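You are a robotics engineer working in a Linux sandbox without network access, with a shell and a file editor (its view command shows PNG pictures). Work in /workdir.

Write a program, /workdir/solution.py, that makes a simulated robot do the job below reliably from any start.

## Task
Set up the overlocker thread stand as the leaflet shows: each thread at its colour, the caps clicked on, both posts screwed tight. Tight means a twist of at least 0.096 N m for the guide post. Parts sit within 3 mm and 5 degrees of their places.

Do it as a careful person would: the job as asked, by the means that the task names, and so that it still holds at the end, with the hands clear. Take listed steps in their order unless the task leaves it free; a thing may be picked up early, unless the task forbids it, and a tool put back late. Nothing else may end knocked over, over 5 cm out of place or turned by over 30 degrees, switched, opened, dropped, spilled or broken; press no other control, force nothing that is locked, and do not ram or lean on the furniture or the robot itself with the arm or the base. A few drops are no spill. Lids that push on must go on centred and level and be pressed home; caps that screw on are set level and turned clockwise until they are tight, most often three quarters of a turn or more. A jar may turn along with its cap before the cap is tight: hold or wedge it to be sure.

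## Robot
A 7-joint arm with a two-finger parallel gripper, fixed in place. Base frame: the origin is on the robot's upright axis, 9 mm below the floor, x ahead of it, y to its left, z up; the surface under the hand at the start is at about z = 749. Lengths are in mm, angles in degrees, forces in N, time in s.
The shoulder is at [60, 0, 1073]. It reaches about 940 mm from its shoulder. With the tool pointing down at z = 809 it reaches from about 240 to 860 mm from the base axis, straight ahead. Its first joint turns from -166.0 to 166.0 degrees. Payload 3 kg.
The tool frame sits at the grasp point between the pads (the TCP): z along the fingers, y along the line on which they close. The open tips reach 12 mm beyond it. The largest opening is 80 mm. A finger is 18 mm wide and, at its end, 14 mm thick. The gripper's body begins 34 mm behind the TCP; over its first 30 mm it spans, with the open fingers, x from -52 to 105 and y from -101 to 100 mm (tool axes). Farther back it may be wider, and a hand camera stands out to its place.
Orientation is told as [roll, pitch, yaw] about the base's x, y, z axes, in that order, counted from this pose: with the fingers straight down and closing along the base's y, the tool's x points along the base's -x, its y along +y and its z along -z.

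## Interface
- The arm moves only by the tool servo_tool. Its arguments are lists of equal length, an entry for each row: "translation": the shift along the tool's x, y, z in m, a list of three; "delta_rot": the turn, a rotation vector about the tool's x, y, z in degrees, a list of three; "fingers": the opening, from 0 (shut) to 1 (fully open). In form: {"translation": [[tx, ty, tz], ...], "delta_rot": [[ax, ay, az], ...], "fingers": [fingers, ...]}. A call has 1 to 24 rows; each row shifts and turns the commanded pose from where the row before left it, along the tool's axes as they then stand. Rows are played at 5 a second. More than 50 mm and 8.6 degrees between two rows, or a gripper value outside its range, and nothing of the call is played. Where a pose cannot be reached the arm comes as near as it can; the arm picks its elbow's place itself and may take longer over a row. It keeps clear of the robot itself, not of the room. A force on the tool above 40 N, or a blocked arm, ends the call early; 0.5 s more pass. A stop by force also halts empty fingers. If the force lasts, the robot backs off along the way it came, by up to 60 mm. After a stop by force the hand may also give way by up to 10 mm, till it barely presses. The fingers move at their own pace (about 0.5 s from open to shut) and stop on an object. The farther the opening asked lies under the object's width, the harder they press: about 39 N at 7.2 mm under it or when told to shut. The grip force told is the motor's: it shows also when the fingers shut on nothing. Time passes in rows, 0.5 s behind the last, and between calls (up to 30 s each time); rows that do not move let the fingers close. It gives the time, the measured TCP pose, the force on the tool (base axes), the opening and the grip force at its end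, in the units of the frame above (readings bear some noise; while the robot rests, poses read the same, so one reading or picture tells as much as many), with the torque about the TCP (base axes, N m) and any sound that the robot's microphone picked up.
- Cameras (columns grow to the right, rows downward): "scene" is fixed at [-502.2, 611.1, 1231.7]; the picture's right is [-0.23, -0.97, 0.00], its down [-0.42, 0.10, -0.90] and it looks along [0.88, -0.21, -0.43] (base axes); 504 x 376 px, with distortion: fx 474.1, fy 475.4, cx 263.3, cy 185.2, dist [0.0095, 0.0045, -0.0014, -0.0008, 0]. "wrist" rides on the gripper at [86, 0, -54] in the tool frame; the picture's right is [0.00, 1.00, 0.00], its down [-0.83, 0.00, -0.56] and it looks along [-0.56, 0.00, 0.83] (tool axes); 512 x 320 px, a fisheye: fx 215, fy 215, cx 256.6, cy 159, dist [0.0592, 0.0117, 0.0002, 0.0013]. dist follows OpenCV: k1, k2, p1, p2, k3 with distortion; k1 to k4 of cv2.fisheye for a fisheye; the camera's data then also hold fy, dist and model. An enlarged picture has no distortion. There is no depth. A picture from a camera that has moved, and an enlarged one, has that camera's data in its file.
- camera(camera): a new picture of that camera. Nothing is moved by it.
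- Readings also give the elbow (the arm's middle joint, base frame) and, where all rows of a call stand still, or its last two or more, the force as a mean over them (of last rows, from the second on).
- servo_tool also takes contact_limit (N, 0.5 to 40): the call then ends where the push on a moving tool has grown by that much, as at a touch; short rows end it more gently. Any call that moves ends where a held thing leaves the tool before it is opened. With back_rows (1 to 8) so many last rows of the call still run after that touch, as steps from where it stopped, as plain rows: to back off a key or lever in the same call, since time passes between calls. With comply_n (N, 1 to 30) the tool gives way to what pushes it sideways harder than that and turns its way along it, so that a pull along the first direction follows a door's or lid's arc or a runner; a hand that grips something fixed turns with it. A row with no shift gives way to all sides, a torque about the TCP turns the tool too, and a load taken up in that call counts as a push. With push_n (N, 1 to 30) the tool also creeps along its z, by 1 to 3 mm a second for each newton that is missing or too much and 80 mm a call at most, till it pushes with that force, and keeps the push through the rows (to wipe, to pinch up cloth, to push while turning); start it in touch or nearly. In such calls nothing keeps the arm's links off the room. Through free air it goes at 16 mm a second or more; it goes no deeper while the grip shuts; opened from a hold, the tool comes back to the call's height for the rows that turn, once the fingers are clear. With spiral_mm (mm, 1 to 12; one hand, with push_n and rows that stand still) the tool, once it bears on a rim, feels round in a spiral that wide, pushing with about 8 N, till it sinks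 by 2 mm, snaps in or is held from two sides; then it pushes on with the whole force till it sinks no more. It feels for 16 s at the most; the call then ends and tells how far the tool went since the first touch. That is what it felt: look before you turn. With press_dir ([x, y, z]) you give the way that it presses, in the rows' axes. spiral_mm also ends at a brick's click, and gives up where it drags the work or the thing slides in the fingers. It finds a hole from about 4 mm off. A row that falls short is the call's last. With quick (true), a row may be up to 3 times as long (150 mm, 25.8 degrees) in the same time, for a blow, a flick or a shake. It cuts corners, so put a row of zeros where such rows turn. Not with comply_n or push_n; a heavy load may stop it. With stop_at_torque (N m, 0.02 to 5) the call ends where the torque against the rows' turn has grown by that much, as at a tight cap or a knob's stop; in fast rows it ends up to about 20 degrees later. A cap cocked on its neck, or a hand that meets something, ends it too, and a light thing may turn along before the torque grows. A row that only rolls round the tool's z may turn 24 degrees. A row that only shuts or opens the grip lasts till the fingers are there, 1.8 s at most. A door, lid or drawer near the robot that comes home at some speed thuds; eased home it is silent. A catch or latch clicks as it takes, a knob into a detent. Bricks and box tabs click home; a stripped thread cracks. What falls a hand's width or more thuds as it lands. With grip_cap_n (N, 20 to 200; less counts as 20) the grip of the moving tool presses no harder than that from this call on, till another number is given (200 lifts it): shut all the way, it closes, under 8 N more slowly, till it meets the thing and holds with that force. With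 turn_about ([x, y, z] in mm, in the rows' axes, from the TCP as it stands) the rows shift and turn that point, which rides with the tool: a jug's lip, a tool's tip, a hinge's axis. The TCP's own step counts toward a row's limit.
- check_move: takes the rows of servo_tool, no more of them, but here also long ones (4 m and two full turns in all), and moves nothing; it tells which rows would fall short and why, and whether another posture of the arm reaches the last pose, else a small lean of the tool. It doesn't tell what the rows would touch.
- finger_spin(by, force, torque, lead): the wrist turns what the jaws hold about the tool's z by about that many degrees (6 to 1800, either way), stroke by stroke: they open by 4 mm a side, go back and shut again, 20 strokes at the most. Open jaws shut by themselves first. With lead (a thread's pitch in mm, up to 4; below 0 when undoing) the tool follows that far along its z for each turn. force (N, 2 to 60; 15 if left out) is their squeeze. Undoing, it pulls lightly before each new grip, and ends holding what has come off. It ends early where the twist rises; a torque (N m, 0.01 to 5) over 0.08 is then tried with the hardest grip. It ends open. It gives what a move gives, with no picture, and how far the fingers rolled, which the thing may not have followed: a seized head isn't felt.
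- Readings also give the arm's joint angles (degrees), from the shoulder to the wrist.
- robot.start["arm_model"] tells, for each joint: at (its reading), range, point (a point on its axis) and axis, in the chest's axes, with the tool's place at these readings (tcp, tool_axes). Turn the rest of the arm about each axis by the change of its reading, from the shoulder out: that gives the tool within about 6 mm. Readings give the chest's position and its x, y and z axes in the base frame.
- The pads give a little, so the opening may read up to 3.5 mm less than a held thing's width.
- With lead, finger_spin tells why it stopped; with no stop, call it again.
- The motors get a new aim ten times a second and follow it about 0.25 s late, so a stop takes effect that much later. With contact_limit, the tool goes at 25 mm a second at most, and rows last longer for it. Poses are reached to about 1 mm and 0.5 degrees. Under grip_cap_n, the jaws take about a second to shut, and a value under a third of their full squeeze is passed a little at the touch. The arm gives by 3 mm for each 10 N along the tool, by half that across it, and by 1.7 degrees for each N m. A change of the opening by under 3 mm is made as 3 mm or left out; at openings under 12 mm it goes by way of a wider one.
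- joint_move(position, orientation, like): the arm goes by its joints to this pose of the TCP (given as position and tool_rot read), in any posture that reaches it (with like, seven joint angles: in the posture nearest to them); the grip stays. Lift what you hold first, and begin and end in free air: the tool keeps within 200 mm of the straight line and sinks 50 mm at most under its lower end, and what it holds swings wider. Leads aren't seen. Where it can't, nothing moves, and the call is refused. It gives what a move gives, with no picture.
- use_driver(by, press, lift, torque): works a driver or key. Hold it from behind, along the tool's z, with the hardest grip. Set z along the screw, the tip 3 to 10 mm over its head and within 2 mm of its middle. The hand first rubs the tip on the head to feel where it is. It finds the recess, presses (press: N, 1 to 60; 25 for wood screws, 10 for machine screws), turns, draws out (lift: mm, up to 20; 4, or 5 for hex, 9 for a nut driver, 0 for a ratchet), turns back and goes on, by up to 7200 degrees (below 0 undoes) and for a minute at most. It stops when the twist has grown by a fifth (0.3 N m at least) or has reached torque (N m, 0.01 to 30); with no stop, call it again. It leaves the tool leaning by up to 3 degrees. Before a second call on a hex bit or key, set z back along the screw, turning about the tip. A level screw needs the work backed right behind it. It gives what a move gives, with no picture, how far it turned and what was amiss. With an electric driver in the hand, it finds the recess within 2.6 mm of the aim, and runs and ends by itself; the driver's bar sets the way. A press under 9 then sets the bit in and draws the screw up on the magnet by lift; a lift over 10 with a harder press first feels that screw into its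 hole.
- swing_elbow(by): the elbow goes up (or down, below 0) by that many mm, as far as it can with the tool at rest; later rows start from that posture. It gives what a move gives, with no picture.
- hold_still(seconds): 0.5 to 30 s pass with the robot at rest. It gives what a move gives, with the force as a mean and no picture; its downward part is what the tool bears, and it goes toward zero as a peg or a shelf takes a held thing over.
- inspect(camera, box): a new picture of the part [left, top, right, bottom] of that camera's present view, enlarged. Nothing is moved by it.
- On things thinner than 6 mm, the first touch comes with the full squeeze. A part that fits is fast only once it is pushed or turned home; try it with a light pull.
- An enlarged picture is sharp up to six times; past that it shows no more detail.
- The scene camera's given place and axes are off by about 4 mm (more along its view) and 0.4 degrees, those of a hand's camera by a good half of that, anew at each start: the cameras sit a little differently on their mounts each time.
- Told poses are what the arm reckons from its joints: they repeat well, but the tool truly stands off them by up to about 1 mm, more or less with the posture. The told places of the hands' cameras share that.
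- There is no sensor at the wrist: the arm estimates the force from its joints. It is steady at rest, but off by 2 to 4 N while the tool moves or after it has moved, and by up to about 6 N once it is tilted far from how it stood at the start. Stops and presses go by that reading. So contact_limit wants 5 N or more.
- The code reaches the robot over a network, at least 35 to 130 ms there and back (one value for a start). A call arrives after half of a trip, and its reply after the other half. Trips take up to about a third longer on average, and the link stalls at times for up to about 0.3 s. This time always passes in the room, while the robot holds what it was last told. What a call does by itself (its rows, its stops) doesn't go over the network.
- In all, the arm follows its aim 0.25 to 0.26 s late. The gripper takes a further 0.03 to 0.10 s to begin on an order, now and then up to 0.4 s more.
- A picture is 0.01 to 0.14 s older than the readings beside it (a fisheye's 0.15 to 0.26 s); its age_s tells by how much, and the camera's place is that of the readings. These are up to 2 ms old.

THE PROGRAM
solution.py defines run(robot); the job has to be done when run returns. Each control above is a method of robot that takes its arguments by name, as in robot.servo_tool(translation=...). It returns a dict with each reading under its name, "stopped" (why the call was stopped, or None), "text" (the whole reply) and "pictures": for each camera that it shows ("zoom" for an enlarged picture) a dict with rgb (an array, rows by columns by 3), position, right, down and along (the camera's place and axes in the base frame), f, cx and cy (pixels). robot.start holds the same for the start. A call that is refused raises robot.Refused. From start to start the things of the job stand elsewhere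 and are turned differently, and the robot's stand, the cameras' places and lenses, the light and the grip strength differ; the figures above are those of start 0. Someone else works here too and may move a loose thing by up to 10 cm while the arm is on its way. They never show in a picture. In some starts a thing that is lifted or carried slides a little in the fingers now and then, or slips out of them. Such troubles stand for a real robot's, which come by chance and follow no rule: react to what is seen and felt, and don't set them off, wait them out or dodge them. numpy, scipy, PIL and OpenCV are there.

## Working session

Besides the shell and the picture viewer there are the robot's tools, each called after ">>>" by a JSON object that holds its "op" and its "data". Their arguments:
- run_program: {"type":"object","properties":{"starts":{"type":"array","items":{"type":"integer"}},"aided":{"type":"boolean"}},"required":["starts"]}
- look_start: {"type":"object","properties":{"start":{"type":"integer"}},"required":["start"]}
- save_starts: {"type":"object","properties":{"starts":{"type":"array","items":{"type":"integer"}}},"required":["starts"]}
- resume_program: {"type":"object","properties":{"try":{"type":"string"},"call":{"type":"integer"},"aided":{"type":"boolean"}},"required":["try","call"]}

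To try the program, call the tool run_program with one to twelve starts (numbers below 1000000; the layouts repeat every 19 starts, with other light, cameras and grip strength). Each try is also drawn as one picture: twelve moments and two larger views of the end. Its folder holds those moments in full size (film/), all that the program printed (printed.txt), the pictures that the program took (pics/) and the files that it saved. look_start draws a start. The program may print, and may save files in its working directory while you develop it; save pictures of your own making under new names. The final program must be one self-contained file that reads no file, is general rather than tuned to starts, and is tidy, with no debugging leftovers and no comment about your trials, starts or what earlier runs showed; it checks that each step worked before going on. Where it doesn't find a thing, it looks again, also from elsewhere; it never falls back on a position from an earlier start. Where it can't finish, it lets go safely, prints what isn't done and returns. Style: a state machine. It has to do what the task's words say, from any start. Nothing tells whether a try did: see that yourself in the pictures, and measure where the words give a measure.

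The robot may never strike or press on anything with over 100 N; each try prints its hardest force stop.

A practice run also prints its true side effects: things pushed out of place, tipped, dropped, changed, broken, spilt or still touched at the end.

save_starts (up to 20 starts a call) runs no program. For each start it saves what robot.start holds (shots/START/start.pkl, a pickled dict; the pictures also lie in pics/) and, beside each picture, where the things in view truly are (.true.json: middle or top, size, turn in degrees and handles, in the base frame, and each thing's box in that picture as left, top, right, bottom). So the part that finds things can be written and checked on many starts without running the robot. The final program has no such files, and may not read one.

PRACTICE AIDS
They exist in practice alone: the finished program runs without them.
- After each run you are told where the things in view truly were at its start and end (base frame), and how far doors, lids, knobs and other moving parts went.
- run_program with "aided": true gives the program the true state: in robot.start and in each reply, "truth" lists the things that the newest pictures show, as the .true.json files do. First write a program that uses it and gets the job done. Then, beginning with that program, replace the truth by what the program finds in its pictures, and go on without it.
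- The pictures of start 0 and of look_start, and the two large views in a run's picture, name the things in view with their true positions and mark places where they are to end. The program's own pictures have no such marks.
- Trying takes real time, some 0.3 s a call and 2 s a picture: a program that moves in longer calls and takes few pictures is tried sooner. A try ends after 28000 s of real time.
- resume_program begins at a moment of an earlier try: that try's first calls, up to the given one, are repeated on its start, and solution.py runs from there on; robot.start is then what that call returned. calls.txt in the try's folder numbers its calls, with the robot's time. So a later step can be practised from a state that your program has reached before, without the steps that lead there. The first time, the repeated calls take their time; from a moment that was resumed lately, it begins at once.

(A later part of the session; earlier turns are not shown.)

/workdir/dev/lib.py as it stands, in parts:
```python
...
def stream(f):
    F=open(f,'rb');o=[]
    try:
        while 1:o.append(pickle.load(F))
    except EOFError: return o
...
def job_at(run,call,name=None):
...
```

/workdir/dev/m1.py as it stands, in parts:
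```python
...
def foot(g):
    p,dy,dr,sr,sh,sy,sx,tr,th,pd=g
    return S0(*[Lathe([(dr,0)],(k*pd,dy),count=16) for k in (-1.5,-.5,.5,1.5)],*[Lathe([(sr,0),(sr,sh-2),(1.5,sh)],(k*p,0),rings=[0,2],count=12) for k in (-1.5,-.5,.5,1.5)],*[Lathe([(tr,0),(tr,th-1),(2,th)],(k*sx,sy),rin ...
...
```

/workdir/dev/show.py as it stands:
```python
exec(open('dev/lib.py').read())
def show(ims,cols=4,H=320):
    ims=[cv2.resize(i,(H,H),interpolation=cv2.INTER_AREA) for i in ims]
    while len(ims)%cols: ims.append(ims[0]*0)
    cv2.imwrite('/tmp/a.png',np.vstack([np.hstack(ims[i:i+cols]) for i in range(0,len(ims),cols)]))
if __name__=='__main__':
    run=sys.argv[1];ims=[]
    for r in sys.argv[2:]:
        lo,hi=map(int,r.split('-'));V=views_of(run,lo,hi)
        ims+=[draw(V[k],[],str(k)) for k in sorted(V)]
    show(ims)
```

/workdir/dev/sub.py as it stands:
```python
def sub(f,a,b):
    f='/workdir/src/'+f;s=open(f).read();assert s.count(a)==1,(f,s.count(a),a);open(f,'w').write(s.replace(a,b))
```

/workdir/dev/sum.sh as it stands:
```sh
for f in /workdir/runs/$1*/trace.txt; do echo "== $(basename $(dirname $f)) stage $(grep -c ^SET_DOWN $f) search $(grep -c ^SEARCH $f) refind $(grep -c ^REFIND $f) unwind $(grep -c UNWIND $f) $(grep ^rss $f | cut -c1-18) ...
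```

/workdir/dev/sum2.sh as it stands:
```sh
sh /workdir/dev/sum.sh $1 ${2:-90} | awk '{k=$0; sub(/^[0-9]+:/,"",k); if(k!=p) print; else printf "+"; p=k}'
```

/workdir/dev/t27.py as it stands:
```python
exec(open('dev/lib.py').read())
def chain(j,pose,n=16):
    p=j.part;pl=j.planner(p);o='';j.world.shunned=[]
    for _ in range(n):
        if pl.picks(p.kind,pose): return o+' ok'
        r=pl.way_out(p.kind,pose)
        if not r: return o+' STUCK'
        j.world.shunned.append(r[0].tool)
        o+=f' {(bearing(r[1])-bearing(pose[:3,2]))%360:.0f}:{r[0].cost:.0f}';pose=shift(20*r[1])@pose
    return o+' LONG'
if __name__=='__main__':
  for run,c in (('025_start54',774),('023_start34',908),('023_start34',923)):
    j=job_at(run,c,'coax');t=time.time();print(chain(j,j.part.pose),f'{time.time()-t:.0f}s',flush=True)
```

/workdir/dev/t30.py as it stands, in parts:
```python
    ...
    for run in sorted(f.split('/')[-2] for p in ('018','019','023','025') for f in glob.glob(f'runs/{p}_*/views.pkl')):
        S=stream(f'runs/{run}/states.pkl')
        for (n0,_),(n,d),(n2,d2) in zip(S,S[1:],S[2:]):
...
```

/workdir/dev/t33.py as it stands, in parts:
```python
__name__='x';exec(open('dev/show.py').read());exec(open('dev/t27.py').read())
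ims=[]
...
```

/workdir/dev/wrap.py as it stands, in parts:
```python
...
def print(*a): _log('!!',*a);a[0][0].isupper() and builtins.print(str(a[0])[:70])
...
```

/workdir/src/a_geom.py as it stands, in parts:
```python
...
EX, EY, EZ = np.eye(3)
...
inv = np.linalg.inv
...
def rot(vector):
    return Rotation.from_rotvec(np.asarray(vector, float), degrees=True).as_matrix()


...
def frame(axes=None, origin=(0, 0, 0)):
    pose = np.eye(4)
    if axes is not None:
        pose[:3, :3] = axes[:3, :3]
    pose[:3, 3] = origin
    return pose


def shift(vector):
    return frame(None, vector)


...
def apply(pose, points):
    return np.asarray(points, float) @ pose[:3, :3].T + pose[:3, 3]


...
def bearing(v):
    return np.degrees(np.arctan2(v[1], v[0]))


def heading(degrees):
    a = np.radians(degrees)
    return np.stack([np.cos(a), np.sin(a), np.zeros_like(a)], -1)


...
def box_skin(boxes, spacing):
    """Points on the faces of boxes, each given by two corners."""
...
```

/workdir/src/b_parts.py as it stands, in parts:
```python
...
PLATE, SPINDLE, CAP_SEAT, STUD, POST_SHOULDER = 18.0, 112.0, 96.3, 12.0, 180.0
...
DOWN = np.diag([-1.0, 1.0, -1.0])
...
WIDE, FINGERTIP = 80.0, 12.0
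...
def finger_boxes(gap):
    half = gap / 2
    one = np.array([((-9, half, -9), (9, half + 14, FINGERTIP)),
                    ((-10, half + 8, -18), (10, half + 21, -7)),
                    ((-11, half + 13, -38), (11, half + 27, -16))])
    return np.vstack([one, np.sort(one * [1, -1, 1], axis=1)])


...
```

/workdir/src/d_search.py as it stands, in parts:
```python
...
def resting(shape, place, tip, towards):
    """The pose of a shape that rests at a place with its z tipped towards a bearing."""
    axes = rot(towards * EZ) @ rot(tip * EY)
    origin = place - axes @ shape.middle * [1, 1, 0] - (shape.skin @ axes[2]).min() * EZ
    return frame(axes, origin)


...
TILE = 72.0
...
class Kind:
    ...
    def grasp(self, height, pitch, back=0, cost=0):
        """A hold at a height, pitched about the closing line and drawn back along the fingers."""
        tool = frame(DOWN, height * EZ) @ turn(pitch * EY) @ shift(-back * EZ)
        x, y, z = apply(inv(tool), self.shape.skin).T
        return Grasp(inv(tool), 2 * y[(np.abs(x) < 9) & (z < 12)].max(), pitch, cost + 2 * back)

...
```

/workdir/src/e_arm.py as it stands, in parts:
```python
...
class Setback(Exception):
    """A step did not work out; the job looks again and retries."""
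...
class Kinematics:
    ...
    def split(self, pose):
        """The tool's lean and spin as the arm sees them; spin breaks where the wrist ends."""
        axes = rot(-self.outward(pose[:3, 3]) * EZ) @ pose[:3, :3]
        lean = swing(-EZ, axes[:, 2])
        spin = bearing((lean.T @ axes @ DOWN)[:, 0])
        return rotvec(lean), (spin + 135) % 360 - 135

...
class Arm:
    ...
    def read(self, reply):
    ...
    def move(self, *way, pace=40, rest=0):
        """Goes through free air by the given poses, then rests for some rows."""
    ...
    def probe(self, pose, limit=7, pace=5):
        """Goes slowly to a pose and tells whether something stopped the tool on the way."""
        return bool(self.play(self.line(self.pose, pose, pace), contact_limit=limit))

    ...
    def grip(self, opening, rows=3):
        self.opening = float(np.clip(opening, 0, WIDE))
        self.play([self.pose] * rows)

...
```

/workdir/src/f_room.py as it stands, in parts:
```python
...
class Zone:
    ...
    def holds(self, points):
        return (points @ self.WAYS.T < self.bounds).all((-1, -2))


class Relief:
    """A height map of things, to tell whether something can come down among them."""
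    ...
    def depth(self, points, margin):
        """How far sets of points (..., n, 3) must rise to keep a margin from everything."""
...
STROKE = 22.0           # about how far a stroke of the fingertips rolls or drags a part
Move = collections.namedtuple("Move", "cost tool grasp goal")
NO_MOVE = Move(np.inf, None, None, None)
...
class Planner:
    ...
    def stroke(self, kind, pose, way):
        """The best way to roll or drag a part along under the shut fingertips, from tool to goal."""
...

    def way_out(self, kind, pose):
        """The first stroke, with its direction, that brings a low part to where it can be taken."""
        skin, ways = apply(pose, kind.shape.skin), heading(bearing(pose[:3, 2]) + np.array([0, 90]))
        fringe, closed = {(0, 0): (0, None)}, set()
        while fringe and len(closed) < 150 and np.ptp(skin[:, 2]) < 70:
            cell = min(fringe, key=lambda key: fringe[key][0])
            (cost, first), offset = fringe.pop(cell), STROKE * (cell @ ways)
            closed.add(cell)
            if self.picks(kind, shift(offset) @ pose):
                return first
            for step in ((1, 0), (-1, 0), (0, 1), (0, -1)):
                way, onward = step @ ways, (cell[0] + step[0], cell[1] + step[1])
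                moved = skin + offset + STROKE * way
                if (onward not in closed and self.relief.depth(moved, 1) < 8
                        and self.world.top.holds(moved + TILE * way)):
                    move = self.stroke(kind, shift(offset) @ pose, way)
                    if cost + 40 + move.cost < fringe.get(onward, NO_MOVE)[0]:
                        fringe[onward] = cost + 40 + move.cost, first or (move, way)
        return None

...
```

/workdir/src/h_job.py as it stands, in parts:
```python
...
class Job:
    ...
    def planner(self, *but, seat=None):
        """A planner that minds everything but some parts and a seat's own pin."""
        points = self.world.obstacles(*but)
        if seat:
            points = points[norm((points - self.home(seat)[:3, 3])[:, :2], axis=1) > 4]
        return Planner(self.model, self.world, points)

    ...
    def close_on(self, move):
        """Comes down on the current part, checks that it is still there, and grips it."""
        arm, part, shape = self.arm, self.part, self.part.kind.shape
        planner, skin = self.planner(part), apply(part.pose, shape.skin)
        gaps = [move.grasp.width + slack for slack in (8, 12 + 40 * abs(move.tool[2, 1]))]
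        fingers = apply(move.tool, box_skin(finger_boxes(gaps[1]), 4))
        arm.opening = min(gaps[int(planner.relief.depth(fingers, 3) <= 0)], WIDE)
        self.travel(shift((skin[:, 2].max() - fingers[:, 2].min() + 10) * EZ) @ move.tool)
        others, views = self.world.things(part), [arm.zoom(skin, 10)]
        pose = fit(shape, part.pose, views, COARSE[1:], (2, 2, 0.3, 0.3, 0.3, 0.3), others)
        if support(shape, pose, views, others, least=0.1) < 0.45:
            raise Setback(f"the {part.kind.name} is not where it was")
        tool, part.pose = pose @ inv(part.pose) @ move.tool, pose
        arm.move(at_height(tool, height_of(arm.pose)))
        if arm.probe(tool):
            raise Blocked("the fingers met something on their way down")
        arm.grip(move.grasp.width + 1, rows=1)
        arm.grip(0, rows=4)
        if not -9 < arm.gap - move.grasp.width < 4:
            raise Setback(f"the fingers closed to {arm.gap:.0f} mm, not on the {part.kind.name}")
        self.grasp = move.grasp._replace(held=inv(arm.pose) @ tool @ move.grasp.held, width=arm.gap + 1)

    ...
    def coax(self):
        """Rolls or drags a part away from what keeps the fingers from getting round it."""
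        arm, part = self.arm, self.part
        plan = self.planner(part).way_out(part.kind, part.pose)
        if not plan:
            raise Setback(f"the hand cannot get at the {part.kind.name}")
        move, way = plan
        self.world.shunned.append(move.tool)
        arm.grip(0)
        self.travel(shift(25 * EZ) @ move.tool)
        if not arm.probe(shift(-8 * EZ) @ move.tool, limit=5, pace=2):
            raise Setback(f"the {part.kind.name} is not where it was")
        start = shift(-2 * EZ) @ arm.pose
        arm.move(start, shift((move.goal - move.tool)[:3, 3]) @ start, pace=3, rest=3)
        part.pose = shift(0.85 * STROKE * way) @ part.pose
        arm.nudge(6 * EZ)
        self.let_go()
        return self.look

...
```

>>> {"op": "run_program", "data": {"starts": [102,104,107,109,111,112]}}

```text
start 102: the program ran to its end; ended at 1679 s after 914 calls; force stops 0; side effects: none; picture: runs/026_start102/film.png
truly, at the start (base frame, mm): thread stand foot middle [513.0, 304.0, 800.0], turned -171.0 degrees; grey centring cone middle [769.0, 146.0, 759.0], turned 158.0 degrees; overlocker cone middle [364.0, 684.0, 788.0], turned -77.0 degrees; grey centring cone middle [842.0, 29.0, 756.0], turned 97.0 degrees; overlocker cone middle [328.0, 426.0, 788.0], turned -12.0 degrees; grey centring cone middle [659.0, 225.0, 756.0], turned -64.0 degrees; overlocker cone middle [441.0, 537.0, 788.0], turned -55.0 degrees; grey centring cone middle [640.0, 157.0, 759.0], turned -81.0 degrees; overlocker cone middle [197.0, 692.0, 759.0], turned -139.0 degrees; thread guide bar middle [595.0, 12.0, 754.0], turned -53.0 degrees; white spindle cap middle [210.0, 570.0, 750.0], turned -55.0 degrees; white spindle cap middle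 [221.0, 522.0, 750.0], turned -180.0 degrees; white spindle cap middle [383.0, 564.0, 750.0], turned 38.0 degrees; white spindle cap middle [385.0, 480.0, 750.0], turned -122.0 degrees; guide post middle [716.0, 164.0, 837.0], turned -53.0 degrees; guide post middle [775.0, 84.0, 837.0], turned -53.0 degrees
truly, at the end (base frame, mm): thread stand foot middle [513.0, 303.0, 800.0], turned -171.0 degrees; overlocker cone middle [611.0, 323.0, 800.0], turned -37.0 degrees; overlocker cone middle [544.0, 312.0, 800.0], turned -136.0 degrees; overlocker cone middle [480.0, 304.0, 800.0], turned 23.0 degrees; overlocker cone middle [414.0, 294.0, 800.0], turned 124.0 degrees; thread guide bar middle [516.0, 281.0, 939.0], turned -171.0 degrees; white spindle cap middle [610.0, 323.0, 859.0], turned -46.0 degrees; white spindle cap middle [479.0, 303.0, 859.0], turned -23.0 degrees; white spindle cap middle [545.0, 313.0, 859.0], turned -122.0 degrees; white spindle cap middle [414.0, 294.0, 859.0], turned 113.0 degrees; guide post middle [454.0, 248.0, 849.0], turned 140.0 degrees; guide post middle [585.0, 268.0, 849.0], turned -111.0 degrees; leaflet middle [716.0, 531.0, 868.0], turned -48.0 degrees; parts board middle [338.0, 556.0, 744.0], turned -56.0 degrees
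The thread stand is set up.

start 104: the program ran to its end; ended at 1337 s after 737 calls; force stops 0; side effects: none; picture: runs/026_start104/film.png
truly, at the start (base frame, mm): thread stand foot middle [714.0, 258.0, 807.0], turned 123.0 degrees; grey centring cone middle [727.0, -22.0, 766.0], turned -31.0 degrees; overlocker cone middle [644.0, 644.0, 795.0], turned -76.0 degrees; grey centring cone middle [793.0, 46.0, 766.0], turned 71.0 degrees; overlocker cone middle [593.0, 464.0, 795.0], turned 138.0 degrees; grey centring cone middle [679.0, 45.0, 766.0], turned -107.0 degrees; overlocker cone middle [679.0, 478.0, 795.0], turned -80.0 degrees; grey centring cone middle [765.0, -160.0, 766.0], turned -22.0 degrees; overlocker cone middle [570.0, 612.0, 795.0], turned -80.0 degrees; thread guide bar middle [626.0, -78.0, 761.0], turned -82.0 degrees; white spindle cap middle [463.0, 576.0, 757.0], turned -43.0 degrees; white spindle cap middle [576.0, 543.0, 757.0], turned 150.0 degrees; white spindle cap middle [478.0, 511.0, 757.0], turned -124.0 degrees; white spindle cap middle [504.0, 415.0, 757.0], turned -87.0 degrees; guide post middle [805.0, -3.0, 844.0], turned -82.0 degrees; guide post middle [819.0, -102.0, 844.0], turned -82.0 degrees
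truly, at the end (base frame, mm): thread stand foot middle [713.0, 257.0, 807.0], turned 123.0 degrees; overlocker cone middle [771.0, 177.0, 807.0], turned -4.0 degrees; overlocker cone middle [735.0, 231.0, 807.0], turned 172.0 degrees; overlocker cone middle [699.0, 288.0, 807.0], turned -62.0 degrees; overlocker cone middle [665.0, 343.0, 807.0], turned -143.0 degrees; thread guide bar middle [695.0, 245.0, 946.0], turned 123.0 degrees; white spindle cap middle [771.0, 177.0, 866.0], turned 112.0 degrees; white spindle cap middle [664.0, 343.0, 866.0], turned 114.0 degrees; white spindle cap middle [700.0, 288.0, 866.0], turned -180.0 degrees; white spindle cap middle [735.0, 232.0, 866.0], turned 162.0 degrees; guide post middle [710.0, 177.0, 856.0], turned 61.0 degrees; guide post middle [639.0, 288.0, 856.0], turned -177.0 degrees; parts board middle [728.0, -64.0, 753.0], turned -82.0 degrees; leaflet middle [932.0, 357.0, 875.0], turned -76.0 degrees
The thread stand is set up.

start 107: the program ran to its end; ended at 1379 s after 769 calls; force stops 0; side effects: none; picture: runs/026_start107/film.png
truly, at the start (base frame, mm): thread stand foot middle [355.0, 435.0, 797.0], turned -133.0 degrees; grey centring cone middle [551.0, 385.0, 756.0], turned 75.0 degrees; overlocker cone middle [151.0, 733.0, 786.0], turned 114.0 degrees; grey centring cone middle [597.0, 436.0, 756.0], turned 109.0 degrees; overlocker cone middle [192.0, 593.0, 786.0], turned -36.0 degrees; grey centring cone middle [798.0, 279.0, 750.0], turned -18.0 degrees; overlocker cone middle [240.0, 661.0, 786.0], turned 115.0 degrees; grey centring cone middle [673.0, 168.0, 753.0], turned 42.0 degrees; overlocker cone middle [111.0, 651.0, 786.0], turned -36.0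 degrees; thread guide bar middle [528.0, 212.0, 752.0], turned -45.0 degrees; white spindle cap middle [7.0, 587.0, 746.0], turned -97.0 degrees; white spindle cap middle [107.0, 578.0, 748.0], turned -96.0 degrees; white spindle cap middle [141.0, 489.0, 748.0], turned 88.0 degrees; white spindle cap middle [235.0, 549.0, 748.0], turned -46.0 degrees; guide post middle [625.0, 380.0, 834.0], turned -45.0 degrees; guide post middle [696.0, 309.0, 834.0], turned -45.0 degrees
truly, at the end (base frame, mm): thread stand foot middle [356.0, 434.0, 797.0], turned -133.0 degrees; overlocker cone middle [419.0, 510.0, 798.0], turned -49.0 degrees; overlocker cone middle [375.0, 462.0, 798.0], turned 55.0 degrees; overlocker cone middle [329.0, 412.0, 798.0], turned 39.0 degrees; overlocker cone middle [286.0, 365.0, 798.0], turned -45.0 degrees; thread guide bar middle [371.0, 419.0, 936.0], turned -133.0 degrees; white spindle cap middle [330.0, 413.0, 856.0], turned 177.0 degrees; white spindle cap middle [374.0, 462.0, 856.0], turned 148.0 degrees; white spindle cap middle [285.0, 365.0, 856.0], turned 60.0 degrees; white spindle cap middle [419.0, 510.0, 856.0], turned -21.0 degrees; guide post middle [434.0, 451.0, 846.0], turned 11.0 degrees; guide post middle [344.0, 354.0, 846.0], turned -1.0 degrees; parts board middle [178.0, 612.0, 741.0], turned -36.0 degrees
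The thread stand is set up.

start 109: the program ran to its end; ended at 586 s after 320 calls; force stops 0; side effects: none; picture: runs/026_start109/film.png
truly, at the start (base frame, mm): thread stand foot middle [663.0, 240.0, 813.0], turned -80.0 degrees; grey centring cone middle [674.0, 6.0, 772.0], turned -171.0 degrees; overlocker cone middle [572.0, 559.0, 802.0], turned -75.0 degrees; grey centring cone middle [659.0, -101.0, 772.0], turned 118.0 degrees; overlocker cone middle [515.0, 425.0, 802.0], turned -53.0 degrees; grey centring cone middle [747.0, -152.0, 772.0], turned 82.0 degrees; overlocker cone middle [626.0, 434.0, 802.0], turned 65.0 degrees; grey centring cone middle [653.0, -198.0, 769.0], turned -25.0 degrees; overlocker cone middle [539.0, 629.0, 802.0], turned -96.0 degrees; thread guide bar middle [551.0, -85.0, 768.0], turned -75.0 degrees; white spindle cap middle [458.0, 631.0, 762.0], turned 77.0 degrees; white spindle cap middle [394.0, 573.0, 764.0], turned 113.0 degrees; white spindle cap middle [457.0, 489.0, 764.0], turned -75.0 degrees; white spindle cap middle [407.0, 397.0, 764.0], turned 73.0 degrees; guide post middle [720.0, 11.0, 850.0], turned -75.0 degrees; guide post middle [745.0, -86.0, 850.0], turned -75.0 degrees
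truly, at the end (base frame, mm): thread stand foot middle [663.0, 240.0, 813.0], turned -80.0 degrees; grey centring cone middle [674.0, 6.0, 772.0], turned -171.0 degrees; overlocker cone middle [572.0, 559.0, 802.0], turned -75.0 degrees; grey centring cone middle [637.0, 311.0, 779.0], turned -6.0 degrees; overlocker cone middle [515.0, 425.0, 802.0], turned -53.0 degrees; grey centring cone middle [747.0, -152.0, 772.0], turned 82.0 degrees; overlocker cone middle [626.0, 434.0, 802.0], turned 65.0 degrees; grey centring cone middle [653.0, -198.0, 769.0], turned -25.0 degrees; overlocker cone middle [539.0, 629.0, 802.0], turned -96.0 degrees; thread guide bar middle [551.0, -85.0, 768.0], turned -75.0 degrees; white spindle cap middle [458.0, 631.0, 762.0], turned 77.0 degrees; white spindle cap middle [394.0, 573.0, 764.0], turned 113.0 degrees; white spindle cap middle [457.0, 489.0, 764.0], turned -75.0 degrees; white spindle cap middle [407.0, 397.0, 764.0], turned 73.0 degrees; guide post middle [720.0, 11.0, 850.0], turned -75.0 degrees; guide post middle [745.0, -86.0, 850.0], turned -75.0 degrees
Stopping: too many attempts failed.
Not done: centring cone, centring cone, centring cone, centring cone,

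start 111: the program ran to its end; ended at 1604 s after 920 calls; force stops 0; side effects: none; picture: runs/026_start111/film.png
truly, at the start (base frame, mm): thread stand foot middle [396.0, 505.0, 810.0], turned 55.0 degrees; grey centring cone middle [564.0, 368.0, 769.0], turned 28.0 degrees; overlocker cone middle [312.0, 749.0, 799.0], turned -32.0 degrees; grey centring cone middle [715.0, 321.0, 769.0], turned -111.0 degrees; overlocker cone middle [229.0, 672.0, 799.0], turned -48.0 degrees; grey centring cone middle [628.0, 264.0, 769.0], turned -150.0 degrees; overlocker cone middle [325.0, 644.0, 799.0], turned 23.0 degrees; grey centring cone middle [661.0, 212.0, 766.0], turned 25.0 degrees; overlocker cone middle [89.0, 703.0, 799.0], turned -52.0 degrees; thread guide bar middle [494.0, 240.0, 765.0], turned -46.0 degrees; white spindle cap middle [200.0, 789.0, 761.0], turned 153.0 degrees; white spindle cap middle [132.0, 653.0, 761.0], turned -48.0 degrees; white spindle cap middle [153.0, 611.0, 761.0], turned -66.0 degrees; white spindle cap middle [262.0, 592.0, 761.0], turned -66.0 degrees; guide post middle [595.0, 406.0, 847.0], turned -46.0 degrees; guide post middle [664.0, 334.0, 847.0], turned -46.0 degrees
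truly, at the end (base frame, mm): thread stand foot middle [396.0, 506.0, 810.0], turned 55.0 degrees; overlocker cone middle [342.0, 422.0, 811.0], turned -108.0 degrees; overlocker cone middle [382.0, 477.0, 811.0], turned 156.0 degrees; overlocker cone middle [420.0, 531.0, 811.0], turned 102.0 degrees; overlocker cone middle [456.0, 584.0, 811.0], turned -73.0 degrees; thread guide bar middle [377.0, 518.0, 949.0], turned 55.0 degrees; white spindle cap middle [456.0, 585.0, 869.0], turned -104.0 degrees; white spindle cap middle [381.0, 476.0, 869.0], turned -102.0 degrees; white spindle cap middle [343.0, 422.0, 869.0], turned 54.0 degrees; white spindle cap middle [419.0, 531.0, 869.0], turned -92.0 degrees; guide post middle [320.0, 479.0, 859.0], turned -37.0 degrees; guide post middle [396.0, 587.0, 859.0], turned -1.0 degrees; parts board middle [218.0, 691.0, 754.0], turned -48.0 degrees; leaflet middle [587.0, 740.0, 878.0], turned -41.0 degrees
The thread stand is set up.

start 112: the program ran to its end; ended at 1561 s after 854 calls; force stops 0; side effects: none; picture: runs/026_start112/film.png
truly, at the start (base frame, mm): thread stand foot middle [465.0, 112.0, 802.0], turned 47.0 degrees; grey centring cone middle [447.0, -228.0, 761.0], turned 77.0 degrees; overlocker cone middle [623.0, 417.0, 791.0], turned -97.0 degrees; grey centring cone middle [563.0, -357.0, 755.0], turned -99.0 degrees; overlocker cone middle [565.0, 303.0, 791.0], turned -73.0 degrees; grey centring cone middle [445.0, -295.0, 761.0], turned 98.0 degrees; overlocker cone middle [633.0, 486.0, 791.0], turned -13.0 degrees; grey centring cone middle [514.0, -199.0, 761.0], turned -142.0 degrees; overlocker cone middle [559.0, 587.0, 761.0], turned 0.0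 degrees; thread guide bar middle [369.0, -175.0, 757.0], turned -97.0 degrees; white spindle cap middle [467.0, 541.0, 750.0], turned 153.0 degrees; white spindle cap middle [437.0, 459.0, 753.0], turned -9.0 degrees; white spindle cap middle [447.0, 380.0, 753.0], turned -97.0 degrees; white spindle cap middle [429.0, 331.0, 753.0], turned 107.0 degrees; guide post middle [561.0, -148.0, 839.0], turned -97.0 degrees; guide post middle [549.0, -247.0, 839.0], turned -97.0 degrees
truly, at the end (base frame, mm): thread stand foot middle [465.0, 112.0, 802.0], turned 47.0 degrees; overlocker cone middle [402.0, 37.0, 803.0], turned 54.0 degrees; overlocker cone middle [446.0, 86.0, 803.0], turned 20.0 degrees; overlocker cone middle [492.0, 132.0, 803.0], turned -2.0 degrees; overlocker cone middle [536.0, 181.0, 803.0], turned 83.0 degrees; thread guide bar middle [449.0, 126.0, 941.0], turned 47.0 degrees; white spindle cap middle [446.0, 84.0, 861.0], turned -95.0 degrees; white spindle cap middle [491.0, 133.0, 861.0], turned 8.0 degrees; white spindle cap middle [401.0, 36.0, 861.0], turned -104.0 degrees; white spindle cap middle [536.0, 181.0, 861.0], turned 83.0 degrees; guide post middle [476.0, 192.0, 851.0], turned 91.0 degrees; guide post middle [386.0, 95.0, 851.0], turned -68.0 degrees
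The thread stand is set up.
```

```bash
cd /workdir && sh dev/sum2.sh 026; head -50 runs/026_start109/trace.txt | cut -c1-200
```

```text
== 026_start102 stage 2 search 2 refind 0 unwind 0 rss 307 cpu 252.03
38:!! pick: stopped in row 1: the held thing left the tool; the commanded pose is now the 
89:!! pick: stopped in row 4: the held thing left the tool; the commanded pose is now the 
116:!! pick: stopped in row 1: the held thing left the tool; the commanded pose is now the
++== 026_start104 stage 0 search 0 refind 0 unwind 0 rss 293 cpu 136.34
242:!! pick: the fingers met something on their way down
== 026_start107 stage 0 search 0 refind 0 unwind 0 rss 307 cpu 143.63
17:!! pick: stopped in row 1: the held thing left the tool; the commanded pose is now the 
++== 026_start109 stage 0 search 1 refind 0 unwind 0 rss 303 cpu 227.35
17:!! pick: stopped in row 1: the held thing left the tool; the commanded pose is now the 
28:!! carry: stopped in row 9: the held thing left the tool; the commanded pose is now the
44:!! coax: the hand cannot get at the centring cone
++++++++++++++== 026_start111 stage 1 search 0 refind 1 unwind 0 rss 298 cpu 151.74
3:!! calibrate: the views of the foot disagree
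51:!! insert: the centring cone does not find its pin
+111:!! insert: the centring cone does not go onto its pin
+== 026_start112 stage 1 search 1 refind 0 unwind 0 rss 290 cpu 153.45
FIND_FOOT c0 t0 r0   
CALIBRATE c3 t4 r3   
SURVEY c15 t24 r17   
   detect yellow thread False ['0.91 [573.3 559.2 753.9] t0.4']
   detect green thread False ['0.92 [515.7 425.4 753.9] t0.2']
   detect red thread False ['0.88 [626.5 433.3 754.2] t0.4']
   detect blue thread False ['0.87 [540.1 629.2 754.1] t0.6']
   detect guide bar False ['0.88 [574.9 -78.9 762.6] t0.1']
   detect guide post False ['0.81 [745.4 -86.7 754.3] t0.1', '0.80 [720.2   9.8 754.2] t0.2']
   detect centring cone False ['0.93 [ 659.4 -101.4  753.8] t0.4', '0.88 [ 747.  -152.1  754.1] t0.5', '0.87 [674.3   5.6 753.7] t0.8', '0.76 [ 652.3 -194.4  751.5] t12.9']
   detect cap False ['0.85 [457.8 489.4 753.3] t0.7', '0.84 [409.  398.9 754.7] t8.7', '0.83 [459.4 628.6 752.5] t19.5', '0.82 [395.  573.6 753.4] t1.8']
CHOOSE c69 t86 r186   
LOOK c69 t86 r189 centring cone 0 
PICK c77 t125 r211 centring cone 0 
   grasp [ 652.2 -194.3  751.6] t13.1 cost 4 pitch 0 w 26.4 (array([11. ,  7.1,  0. ]), np.float64(-56.94035519308106))
   probe False left [-0.1 -0.3 -0.3] F [-1.3  0.  -0.9]
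!! pick: stopped in row 1: the held thing left the tool; the commanded pose is now the measured one
RECOVER c83 t134 r218 centring cone 0 
CHOOSE c86 t141 r222 centring cone 0 
LOOK c86 t141 r224 centring cone 0 
PICK c94 t154 r234 centring cone 0 
   grasp [ 659.2 -101.1  754.5] t0.2 cost 4 pitch 0 w 26.4 (array([-0.1,  0.2,  0. ]), np.float64(23.574954909897258))
   POSTURE [-36.3  36.5  27.1 112.8 -27.2  36.9  -5.3] [ -9.5  32.6  -0.  114.   -0.4  33.4 -22.8]
   probe False left [0.2 0.6 0. ] F [ 0.5  1.  -0.2]
   gap 26.2 [ 0.4 -0.4 27. ]
CARRY c102 t168 r245 centring cone 0 
   heard thud
!! carry: stopped in row 9: the held thing left the tool; the commanded pose is now the measured one
RECOVER c104 t176 r253 centring cone 0 
   LOSE centring cone [642.3 336.7 902.4] t0.1 [85.4 87.8 74.1 96. ]
CHOOSE c107 t181 r255 centring cone 0 
SEARCH c107 t181 r255 centring cone 0 ['centring cone']
   elbow [-19.5  39.1  52.5] [ 1.2 29.4 24.3] 1.5s 0.8
   foot s0.88 [-0.1  0.2 -0.2] 0.03
   detect centring cone True []
   foot s0.91 [ 0.3 -0.2 -0.2] -0.02
   detect centring cone True ['0.71 [634.4 328.6 780.7] t94.2']
CHOOSE c156 t275 r403 centring cone 0 
LOOK c156 t275 r404 centring cone 0 
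   elbow [-14.3  46.1  51.1] [ 8.2 34.9 21.5] 1.5s 1.1
PICK c165 t319 r429 centring cone 0 
MAKE_ROOM c165 t319 r429 centring cone 0 
COAX c165 t319 r432 centring cone 0 
!! coax: the hand cannot get at the centring cone
RECOVER c165 t319 r433 centring cone 0 
CHOOSE c168 t328 r438 centring cone 0 
LOOK c168 t328 r439 centring cone 0 
PICK c176 t337 r447 centring cone 0 
MAKE_ROOM c176 t337 r447 centring cone 0 
COAX c176 t337 r450 centring cone 0 
```

```bash
cd /workdir && python3 dev/show.py 026_start109 156-165; grep -n -B3 -A3 "row 1: the held" runs/026_start107/trace.txt | cut -c1-160 | head -40; sed -n 78,84p runs/026_start109/calls.txt | cut -c1-250
```

```text
14-PICK c79 t128 r213 centring cone 0 
15-   grasp [669.4 172.3 735.5] t14.2 cost 5 pitch 0 w 26.4 (array([12.3,  7.2,  0. ]), np.float64(-59.698713603254475))
16-   probe False left [-0.3 -0.3  0.4] F [1.8 1.2 0.4]
17:!! pick: stopped in row 1: the held thing left the tool; the commanded pose is now the measured one
18-RECOVER c85 t138 r220 centring cone 0 
19-CHOOSE c88 t144 r225 centring cone 0 
20-LOOK c88 t144 r227 centring cone 0 
21-PICK c96 t157 r236 centring cone 0 
22-   grasp [549.5 385.5 738.2] t0.2 cost 5 pitch -15 w 26.4 (array([-11.1,  -9.8,   0. ]), np.float64(-49.19297056426612))
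23-   probe False left [ 0.6 -0.3 -0.7] F [-0.7  1.  -0.4]
24:!! pick: stopped in row 1: the held thing left the tool; the commanded pose is now the measured one
25-RECOVER c102 t167 r244 centring cone 0 
26-CHOOSE c105 t173 r249 centring cone 0 
27-LOOK c105 t173 r250 centring cone 0 
--
29-   grasp [595.6 437.2 737.9] t0.3 cost 19 pitch 15 w 26.4 (array([-12.7,  -7.6,   0. ]), np.float64(120.33048018183268))
30-   elbow [10.2 33.7 37.4] [40.5 27.7  1.1] 1.7s 1.1
31-   probe False left [ 0.2 -0.7 -0.1] F [-1.1  2.9 -0.2]
32:!! pick: stopped in row 1: the held thing left the tool; the commanded pose is now the measured one
33-RECOVER c120 t198 r268 centring cone 0 
34-CHOOSE c123 t205 r273 centring cone 0 
35-LOOK c123 t205 r275 centring cone 0 
78 128.4 s servo_tool
79 130.0 s servo_tool
80 130.1 s inspect
81 130.9 s servo_tool
82 133.4 s servo_tool
83 134.5 s servo_tool
84 135.7 s servo_tool
```

View /tmp/a.png

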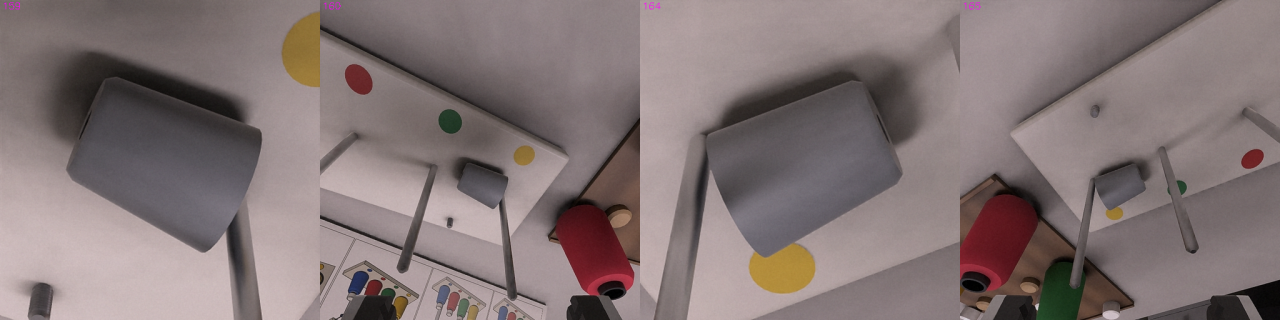

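```bash
cd /workdir && python3 - <<'E'
exec(open('dev/sub.py').read())
sub('h_job.py','        arm.grip(move.grasp.width + 1, rows=1)\n','')
E
cat > dev/t34.py <<'E'
# Monte Carlo: dropped small parts on and about the foot
__name__='x';exec(open('dev/t27.py').read())
RUNS='026_start102 026_start104 026_start107 026_start111 026_start112 018_start24 018_start25 018_start46 018_start48 025_start50 025_start41 025_start38'.split()
def cases(which,n,seed=0):
    r=np.random.default_rng(seed)
    for run in RUNS:
        S=[d for nm,d in stream(f'runs/{run}/states.pkl') if nm=='carry' and d['seat']//4==which and d['seat']<14]
        for _ in range(n):
            d=S[r.integers(len(S))];j=job_at(run,d['call'],'carry');j.grasp=None;w=j.world;p=j.part;k=p.kind;pl=j.planner(p)
            while 1:
                on=r.random()<0.75
                loc=np.array([r.uniform(-135,135),r.uniform(-52,62),0]) if on else np.array([r.uniform(-170,170),r.uniform(-90,100),-PLATE])
                tip=r.choice([0,180,k.lying,k.lying] if which==2 else [0,k.lying,k.lying,k.lying])
                pose=resting(k.shape,apply(w.foot,loc),tip,r.uniform(0,360))
                if pl.relief.depth(apply(pose,k.shape.skin),1)<2: break
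            yield run,j,pose,loc,tip
if len(sys.argv)>2:
  res=collections.Counter();t=time.time()
  for run,j,pose,loc,tip in cases(int(sys.argv[1]),int(sys.argv[2])):
    c=chain(j,pose,8);res['direct' if c==' ok' else c.split()[-1]]+=1
    if not c.endswith('ok'): print(run,j.world.seats.index(j.seat),loc.round(),tip,round(bearing((inv(j.world.foot)@pose)[:3,2])),'robot at',round(bearing(apply(inv(j.world.foot),j.model.shoulder))),c,flush=True)
  print(res,time.time()-t)
E
(timeout 570 python3 dev/t34.py 0 6 > /tmp/o0 2>&1 &  timeout 570 python3 dev/t34.py 2 6 > /tmp/o2 2>&1; wait); cat /tmp/o0 /tmp/o2
```

```text
018_start24 2 [68. -2.  0.] 97.0 -158 robot at -155  STUCK
Counter({'direct': 48, 'ok': 23, 'STUCK': 1}) 105.24049472808838
026_start104 11 [ 8. 38.  0.] 90.0 26 robot at 79  STUCK
Counter({'direct': 61, 'ok': 10, 'STUCK': 1}) 52.55758500099182
```

```bash
cd /workdir && cat > dev/t35.py <<'E'
__name__='x';exec(open('dev/t27.py').read())
j=job_at('026_start109',165,'coax');p=j.part;pl=j.planner(p);w=j.world
print(inv(w.foot)@p.pose, apply(inv(w.foot),j.model.shoulder))
skin=apply(p.pose,p.kind.shape.skin);print(pl.relief.depth(skin,1))
for a in range(0,360,90):
    way=heading(bearing(p.pose[:3,2])+a);m=skin+STROKE*way
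    print(a,way@w.foot[:3,:3],pl.relief.depth(m,1),w.top.holds(m+TILE*way),pl.stroke(p.kind,p.pose,way).cost)
E
python3 dev/t35.py
```

```text
[[ -0.11  -0.06   0.99 -91.96]
 [ -0.48   0.88   0.    -9.13]
 [ -0.87  -0.47  -0.13  15.63]
 [  0.     0.     0.     1.  ]] [ 135.21 -629.77  307.77]
-0.8055053338928246
0 [1. 0. 0.] 107.09328435345094 True 57.08932952462657
90 [-0.  1. -0.] -0.7748390337758337 True inf
180 [-1. -0. -0.] 110.79673715908166 True inf
270 [ 0. -1.  0.] -0.853914600401481 True inf
```

```bash
cd /workdir && python3 - <<'E'
exec(open('dev/sub.py').read())
sub('f_room.py','''    def way_out(self, kind, pose):
        """The first stroke, with its direction, that brings a low part to where it can be taken."""
''','''    def shove(self, kind, pose, way):
        """The best way to push a part along before the shut fingertips, from tool to goal."""
        skin, fingers = apply(pose, kind.shape.skin), box_skin(finger_boxes(0), 4)
        aim, bulk, ends = apply(pose, kind.shape.middle), Relief(skin), []
        aim[2] -= 0.15 * np.ptp(skin[:, 2])
        backs = np.arange(0, kind.shape.reach + 70, 2)[:, None] * way
        for spin, skew, pitch in itertools.product(range(0, 360, 90), (0, -20, 20), range(-60, 61, 15)):
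            axes = rot((bearing(way) + spin + skew) * EZ) @ DOWN @ rot(pitch * EY)
            tool = frame(axes, aim - axes @ (-9 * np.sign(pitch), 0, FINGERTIP))
            touch = backs[(bulk.depth(apply(tool, fingers) - backs[:, None], 2) < 0).argmax()]
            ends += [shift(along * way - touch) @ tool for along in (-3, STROKE)]
        costs = self.costs(ends, 0, self.table).reshape(-1, 2).mean(1) + 60
        return Move(costs.min(), ends[2 * costs.argmin()], None, ends[2 * costs.argmin() + 1])

    def way_out(self, kind, pose):
        """How to begin bringing a low part to where it can be taken, as (move, way, on_top)."""
''')
sub('f_room.py','''                    move = self.stroke(kind, shift(offset) @ pose, way)
                    if cost + 40 + move.cost < fringe.get(onward, NO_MOVE)[0]:
                        fringe[onward] = cost + 40 + move.cost, first or (move, way)
''','''                    stroke = self.stroke(kind, shift(offset) @ pose, way)
                    on_top = stroke.cost < np.inf
                    move = stroke if on_top else self.shove(kind, shift(offset) @ pose, way)
                    if cost + 40 + move.cost < fringe.get(onward, NO_MOVE)[0]:
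                        fringe[onward] = cost + 40 + move.cost, first or (move, way, on_top)
''')
sub('h_job.py','''        """Rolls or drags a part away from''','''        """Rolls, drags or pushes a part away from''')
sub('h_job.py','''        move, way = plan
''','''        move, way, on_top = plan
''')
sub('h_job.py','''        if not arm.probe(shift(-8 * EZ) @ move.tool, limit=5, pace=2):
            raise Setback(f"the {part.kind.name} is not where it was")
        start = shift(-2 * EZ) @ arm.pose
''','''        if arm.probe(shift(-8 * on_top * EZ) @ move.tool, limit=5, pace=2) != on_top:
            raise Setback(f"the {part.kind.name} is not where it was")
        start = shift(-2 * on_top * EZ) @ arm.pose
''')
E
cat >> dev/t35.py <<'E'
t=time.time();print(chain(j,p.pose),time.time()-t)
E
python3 dev/t35.py | tail -1; (timeout 570 python3 dev/t34.py 0 20 > /tmp/o0 2>&1 &  timeout 570 python3 dev/t34.py 2 25 > /tmp/o2 2>&1; wait); cat /tmp/o0 /tmp/o2
```

```text
 STUCK 2.60316801071167
026_start104 2 [ 61. -42.   0.] 97.0 19 robot at 79  180:34 0:63 180:94 0:123 180:154 0:183 0:172 270:128 LONG
026_start104 1 [57. 13.  0.] 97.0 174 robot at 79  STUCK
026_start104 3 [169. -23. -18.] 97.0 -61 robot at 79  STUCK
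026_start104 1 [-59. -30.   0.] 97.0 80 robot at 79  STUCK
026_start104 2 [ 47. -11.   0.] 97.0 -143 robot at 79  STUCK
026_start111 3 [60. 25.  0.] 0.0 9 robot at -180  STUCK
026_start112 1 [87. 21.  0.] 97.0 0 robot at 148  180:42 180:44 0:78 180:104 0:138 180:164 180:149 180:85 LONG
026_start112 3 [-54.  20.   0.] 97.0 29 robot at 148  STUCK
026_start104 10 [-154.  -52.  -18.] 0.0 -59 robot at 79  STUCK
026_start104 8 [-96. -76. -18.] 90.0 -54 robot at 79  STUCK
026_start104 8 [ 20. -36.   0.] 90.0 -118 robot at 79  STUCK
026_start104 11 [ 60. -35.   0.] 0.0 -59 robot at 79  STUCK
026_start104 9 [ 43. -42.   0.] 180.0 120 robot at 79  STUCK
026_start104 11 [-80. -89. -18.] 180.0 121 robot at 79  STUCK
026_start104 8 [-161.  -55.  -18.] 180.0 119 robot at 79  STUCK
026_start104 9 [-117.  -49.    0.] 180.0 120 robot at 79  STUCK
026_start104 10 [-95. -42.   0.] 0.0 -59 robot at 79  STUCK
026_start104 10 [-81. -48.   0.] 90.0 171 robot at 79  STUCK
026_start104 9 [ 30. -50.   0.] 90.0 -83 robot at 79  STUCK
026_start104 10 [ 70. -43.   0.] 90.0 -5 robot at 79  STUCK
026_start111 9 [-62.  28.   0.] 0.0 17 robot at -179  STUCK
026_start111 9 [134.  23.   0.] 90.0 148 robot at -179  STUCK
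026_start111 9 [132. -24.   0.] 0.0 17 robot at -179  STUCK
026_start111 8 [160.  -6. -18.] 90.0 91 robot at -180  STUCK
026_start111 9 [152.  33. -18.] 180.0 -163 robot at -179  STUCK
018_start24 9 [66. 29.  0.] 90.0 -97 robot at -155  STUCK
018_start24 11 [  6. -27.   0.] 90.0 -134 robot at -155  STUCK
018_start46 10 [-163.   46.  -18.] 90.0 35 robot at -176  STUCK
025_start41 11 [135. -22.   0.] 0.0 -15 robot at 165  STUCK
Counter({'direct': 232, 'ok': 47, 'STUCK': 21}) 162.7634916305542
```

```bash
cd /workdir && sed -n 1,135p runs/026_start111/trace.txt | grep -v detect | cut -c1-130
```

```text
FIND_FOOT c0 t0 r0   
CALIBRATE c3 t4 r3   
!! calibrate: the views of the foot disagree
RECOVER c17 t28 r20   
FIND_FOOT c20 t31 r22   
CALIBRATE c24 t40 r27   
SURVEY c38 t64 r46   
CHOOSE c92 t127 r214   
LOOK c92 t127 r216 centring cone 0 
PICK c100 t166 r237 centring cone 0 
   grasp [658.  215.5 748.9] t12.4 cost 1 pitch 15 w 26.4 (array([-2.3, -1.1,  0. ]), np.float64(115.08570374029335))
   elbow [-15.3  29.1  38.9] [-7.9 26.6 30.3] 1.1s 0.8
   probe False left [ 0.1 -0.   0.4] F [0.4 0.4 0.2]
   gap 25.9 [-7.  -0.3 26.2]
CARRY c110 t185 r250 centring cone 0 
   held s0.94 moved 1.1 [-7.4 -0.1 27.1] [ 14.4   0.5 -55.5] 25.9
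   foot s0.65 [-0.3  0.9  0.8] 0.13
INSERT c115 t194 r261 centring cone 0 
   held s0.92 moved 0.2 [-7.2 -0.1 27.2] [ 14.4   0.4 -55.5] 25.9
   probe False left [ 0.2 -0.2  3.8] F [ 0.8 -0.9  9.1]
   tip [ 0.1 -0. ] -2.4 centring cone
   held s0.93 moved 0.4 [-7.6 -0.  27.1] [ 14.5   0.4 -55.4] 25.9
   probe False left [-0.2 -0.   3.9] F [-1.1 -4.3  7.7]
   tip [-0.4  0.3] -2.2 centring cone
   held s0.95 moved 0.3 [-7.4 -0.1 27.3] [ 14.5   0.4 -55.4] 25.9
   probe False left [ 0.  -0.4  3.8] F [-1.9 -3.6 12.4]
   tip [-0.8  0.2] -2.4 centring cone
   held s0.93 moved 0.1 [-7.4 -0.2 27.2] [ 14.7   0.2 -55.4] 25.9
   probe False left [0.3 0.  3.6] F [-0.4 -3.1  8.5]
   tip [ 1.1 -0.1] -2.6 centring cone
   held s0.92 moved 0.2 [-7.3 -0.1 27. ] [ 14.9   0.1 -55.3] 25.9
   probe False left [ 0.3 -0.2  3.8] F [-1.4 -2.9  8. ]
   tip [0.2 1. ] -2.3 centring cone
   held s0.93 moved 0.5 [-7.5 -0.5 27. ] [ 15.    0.2 -55.3] 25.9
   probe False left [ 0.8 -0.2  4. ] F [ 1.1 -4.  11.4]
   tip [ 0.8 -1.3] -2.1 centring cone
   held s0.93 moved 0.3 [-7.5 -0.2 27. ] [ 15.    0.2 -55.3] 25.9
   probe True left [0.8 0.2 3.8] F [-1.2  0.3  1.3]
   tip [-1.6 -0.6] -2.4 centring cone
   held s0.92 moved 0.3 [-7.4 -0.  26.9] [ 15.3   0.1 -55.2] 25.9
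   probe False left [ 0.9 -0.4  3.7] F [-0.3 -1.6  7.7]
   tip [ 2.9 -0.3] -2.5 centring cone
!! insert: the centring cone does not find its pin
RECOVER c147 t234 r306 centring cone 0 
CARRY c149 t238 r310 centring cone 0 
   held s0.91 moved 0.6 [-7.9 -0.2 26.6] [ 15.6  -0.1 -55.1] 25.9
   foot s0.59 [-0.  -0.8  1.2] 0.05
INSERT c153 t242 r316 centring cone 0 
   held s0.88 moved 0.2 [-7.7 -0.1 26.6] [ 15.5  -0.1 -55.2] 25.9
   probe False left [0.1 0.1 3. ] F [-0.2 -3.2  8.4]
   tip [-0.1 -0.1] -3.2 centring cone
   held s0.90 moved 0.3 [-7.4 -0.2 26.5] [ 15.7  -0.2 -55.1] 25.9
   probe False left [0.4 0.  3.1] F [-1.  -4.2  8.1]
   tip [ 0.  -0.2] -3.0 centring cone
   held s0.89 moved 0.2 [-7.5 -0.1 26.6] [ 15.6  -0.2 -55.1] 25.9
   probe False left [0.7 0.2 2.9] F [ 0.8 -1.1  4.6]
   tip [-1.  -0.5] -3.2 centring cone
   held s0.89 moved 0.3 [-7.6 -0.4 26.5] [ 15.5  -0.2 -55.2] 25.9
   probe False left [1.  0.6 2.7] F [-0.2 -3.1  8. ]
   tip [ 0.7 -0.9] -3.4 centring cone
   held s0.84 moved 0.7 [-7.4  0.2 26.7] [ 15.6  -0.3 -55.1] 25.9
   probe False left [0.5 0.6 3. ] F [ 1.7 -2.9  3.8]
   tip [-0.7  0.5] -3.1 centring cone
   held s0.86 moved 0.2 [-7.6  0.2 26.6] [ 15.6  -0.4 -55.1] 25.9
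   probe False left [ 0.2 -0.4  2.9] F [-1.4 -3.1  7.9]
   tip [ 0.3 -1. ] -3.2 centring cone
   held s0.86 moved 0.3 [-7.8 -0.  26.5] [ 15.6  -0.4 -55.1] 25.9
   probe False left [0.6 0.2 2.9] F [-1.1 -4.1  9.4]
   tip [-2.3 -0.5] -3.2 centring cone
   held s0.90 moved 0.1 [-7.8 -0.2 26.5] [ 15.5  -0.4 -55.2] 25.9
   probe False left [-0.   0.8  2.9] F [ 1.  -0.7  7.4]
   tip [ 1.4 -0.3] -3.2 centring cone
!! insert: the centring cone does not find its pin
RECOVER c185 t282 r358 centring cone 0 
CARRY c187 t286 r362 centring cone 0 
   held s0.92 moved 0.5 [-7.6  0.3 26.7] [ 15.4  -0.5 -55.2] 25.9
   foot s0.60 [-0.8 -0.1  0.1] 0.18
INSERT c191 t290 r368 centring cone 0 
   held s0.92 moved 0.4 [-7.2  0.2 26.6] [ 15.4  -0.5 -55.2] 25.9
   probe False left [ 0.1 -0.2  2.9] F [ 0.1 -3.6  8. ]
   tip [0.2 0. ] -3.2 centring cone
   held s0.94 moved 0.4 [-7.6  0.2 26.8] [ 15.4  -0.5 -55.2] 25.9
   probe False left [-0.   0.5  2.7] F [ 0.7 -2.8  6. ]
   tip [-0.4  0.3] -3.5 centring cone
   held s0.94 moved 0.1 [-7.5  0.2 26.7] [ 15.4  -0.5 -55.2] 25.9
   probe False left [-0.1 -0.1  2.7] F [-1.5 -1.8  6.5]
   tip [-0.9  0.2] -3.5 centring cone
   held s0.98 moved 0.3 [-7.5 -0.  26.5] [ 15.3  -0.6 -55.2] 25.9
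   probe False left [0.8 0.8 2.9] F [ 0.4 -1.2  3.6]
   tip [ 0.  -0.1] -3.2 centring cone
   held s0.96 moved 0.4 [-7.2  0.1 26.8] [ 15.1  -0.6 -55.3] 25.9
   probe False left [ 0.2 -0.2  2.7] F [-1.2 -3.3  5. ]
   tip [0.1 0.8] -3.5 centring cone
   held s0.92 moved 0.1 [-7.3  0.1 26.8] [ 15.2  -0.7 -55.3] 25.9
   probe False left [ 0.3 -0.2  2.5] F [-1.3 -2.9  7.7]
   tip [ 0.  -1.2] -3.6 centring cone
   tip [ 0.  -1.2] -3.6 centring cone
   probe True left [ 3.  -1.5 40.8] F [ 0.4 -0.7 -0.6]
   probe True left [ 3.6 -1.7 52.8] F [ 1.4 -1.1 -1. ]
   tip [-0.3 -1.2] -4.3 centring cone
   probe True left [ 3.5 -1.6 52.8] F [ 0.8 -0.9  0.2]
   tip [-0.4 -1.1] -4.3 centring cone
!! insert: the centring cone does not go onto its pin
RECOVER c218 t324 r406 centring cone 0 
SET_DOWN c220 t328 r409 centring cone 0 
   held s0.89 moved 1.2 [-6.2  0.1 26.3] [ 10.1  -1.8 -56.4] 26.2
   elbow [47.  38.4 31.3] [68.1 33.6  9.1] 1.3s 0.4
   held s0.94 moved 0.3 [-5.9  0.1 26.3] [ 10.1  -1.6 -56.4] 26.2
   probe True left [ 0.4 -0.   9.3] F [-0.2  0.1  1.1]
   nudge [0.  0.  0.5] 777.5 [-0.1  0.5  0.2] 
CHOOSE c231 t347 r432 centring cone 0 
LOOK c231 t347 r434 centring cone 0 
PICK c239 t361 r445 centring cone 0 
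   grasp [627.1 265.3 752.1] t0.1 cost 14 pitch 30 w 27.2 (array([30. ,  2.1,  0. ]), np.float64(-86.09556523269073))
   probe False left [-1.2 -0.3 -0.2] F [-0.5 -1.3 -0.9]
   gap 27.4 [-13.9   1.2  23. ]
CARRY c248 t379 r459 centring cone 0 
   held s0.94 moved 2.3 [-15.3  -0.2  24.2] [ 28.8  -0.1 -49.5] 27.4
   foot s0.59 [ 0.1  1.  -0.1] -0.66
INSERT c253 t387 r469 centring cone 0 
   held s0.94 moved 0.4 [-15.2   0.1  24.2] [ 28.9  -0.1 -49.5] 27.4
   probe False left [0.6 0.2 2.8] F [-0.7 -3.3  6.9]
   tip [-0.   0.5] -3.3 centring cone
   held s0.90 moved 0.1 [-15.3   0.1  24.2] [ 28.8  -0.1 -49.6] 27.4
   probe False left [0.6 0.3 2.8] F [-1.4 -1.5  6.8]
   tip [0.1 0.8] -3.3 centring cone
   held s0.92 moved 0.2 [-15.4  -0.1  24.3] [ 28.7  -0.  -49.6] 27.4
```

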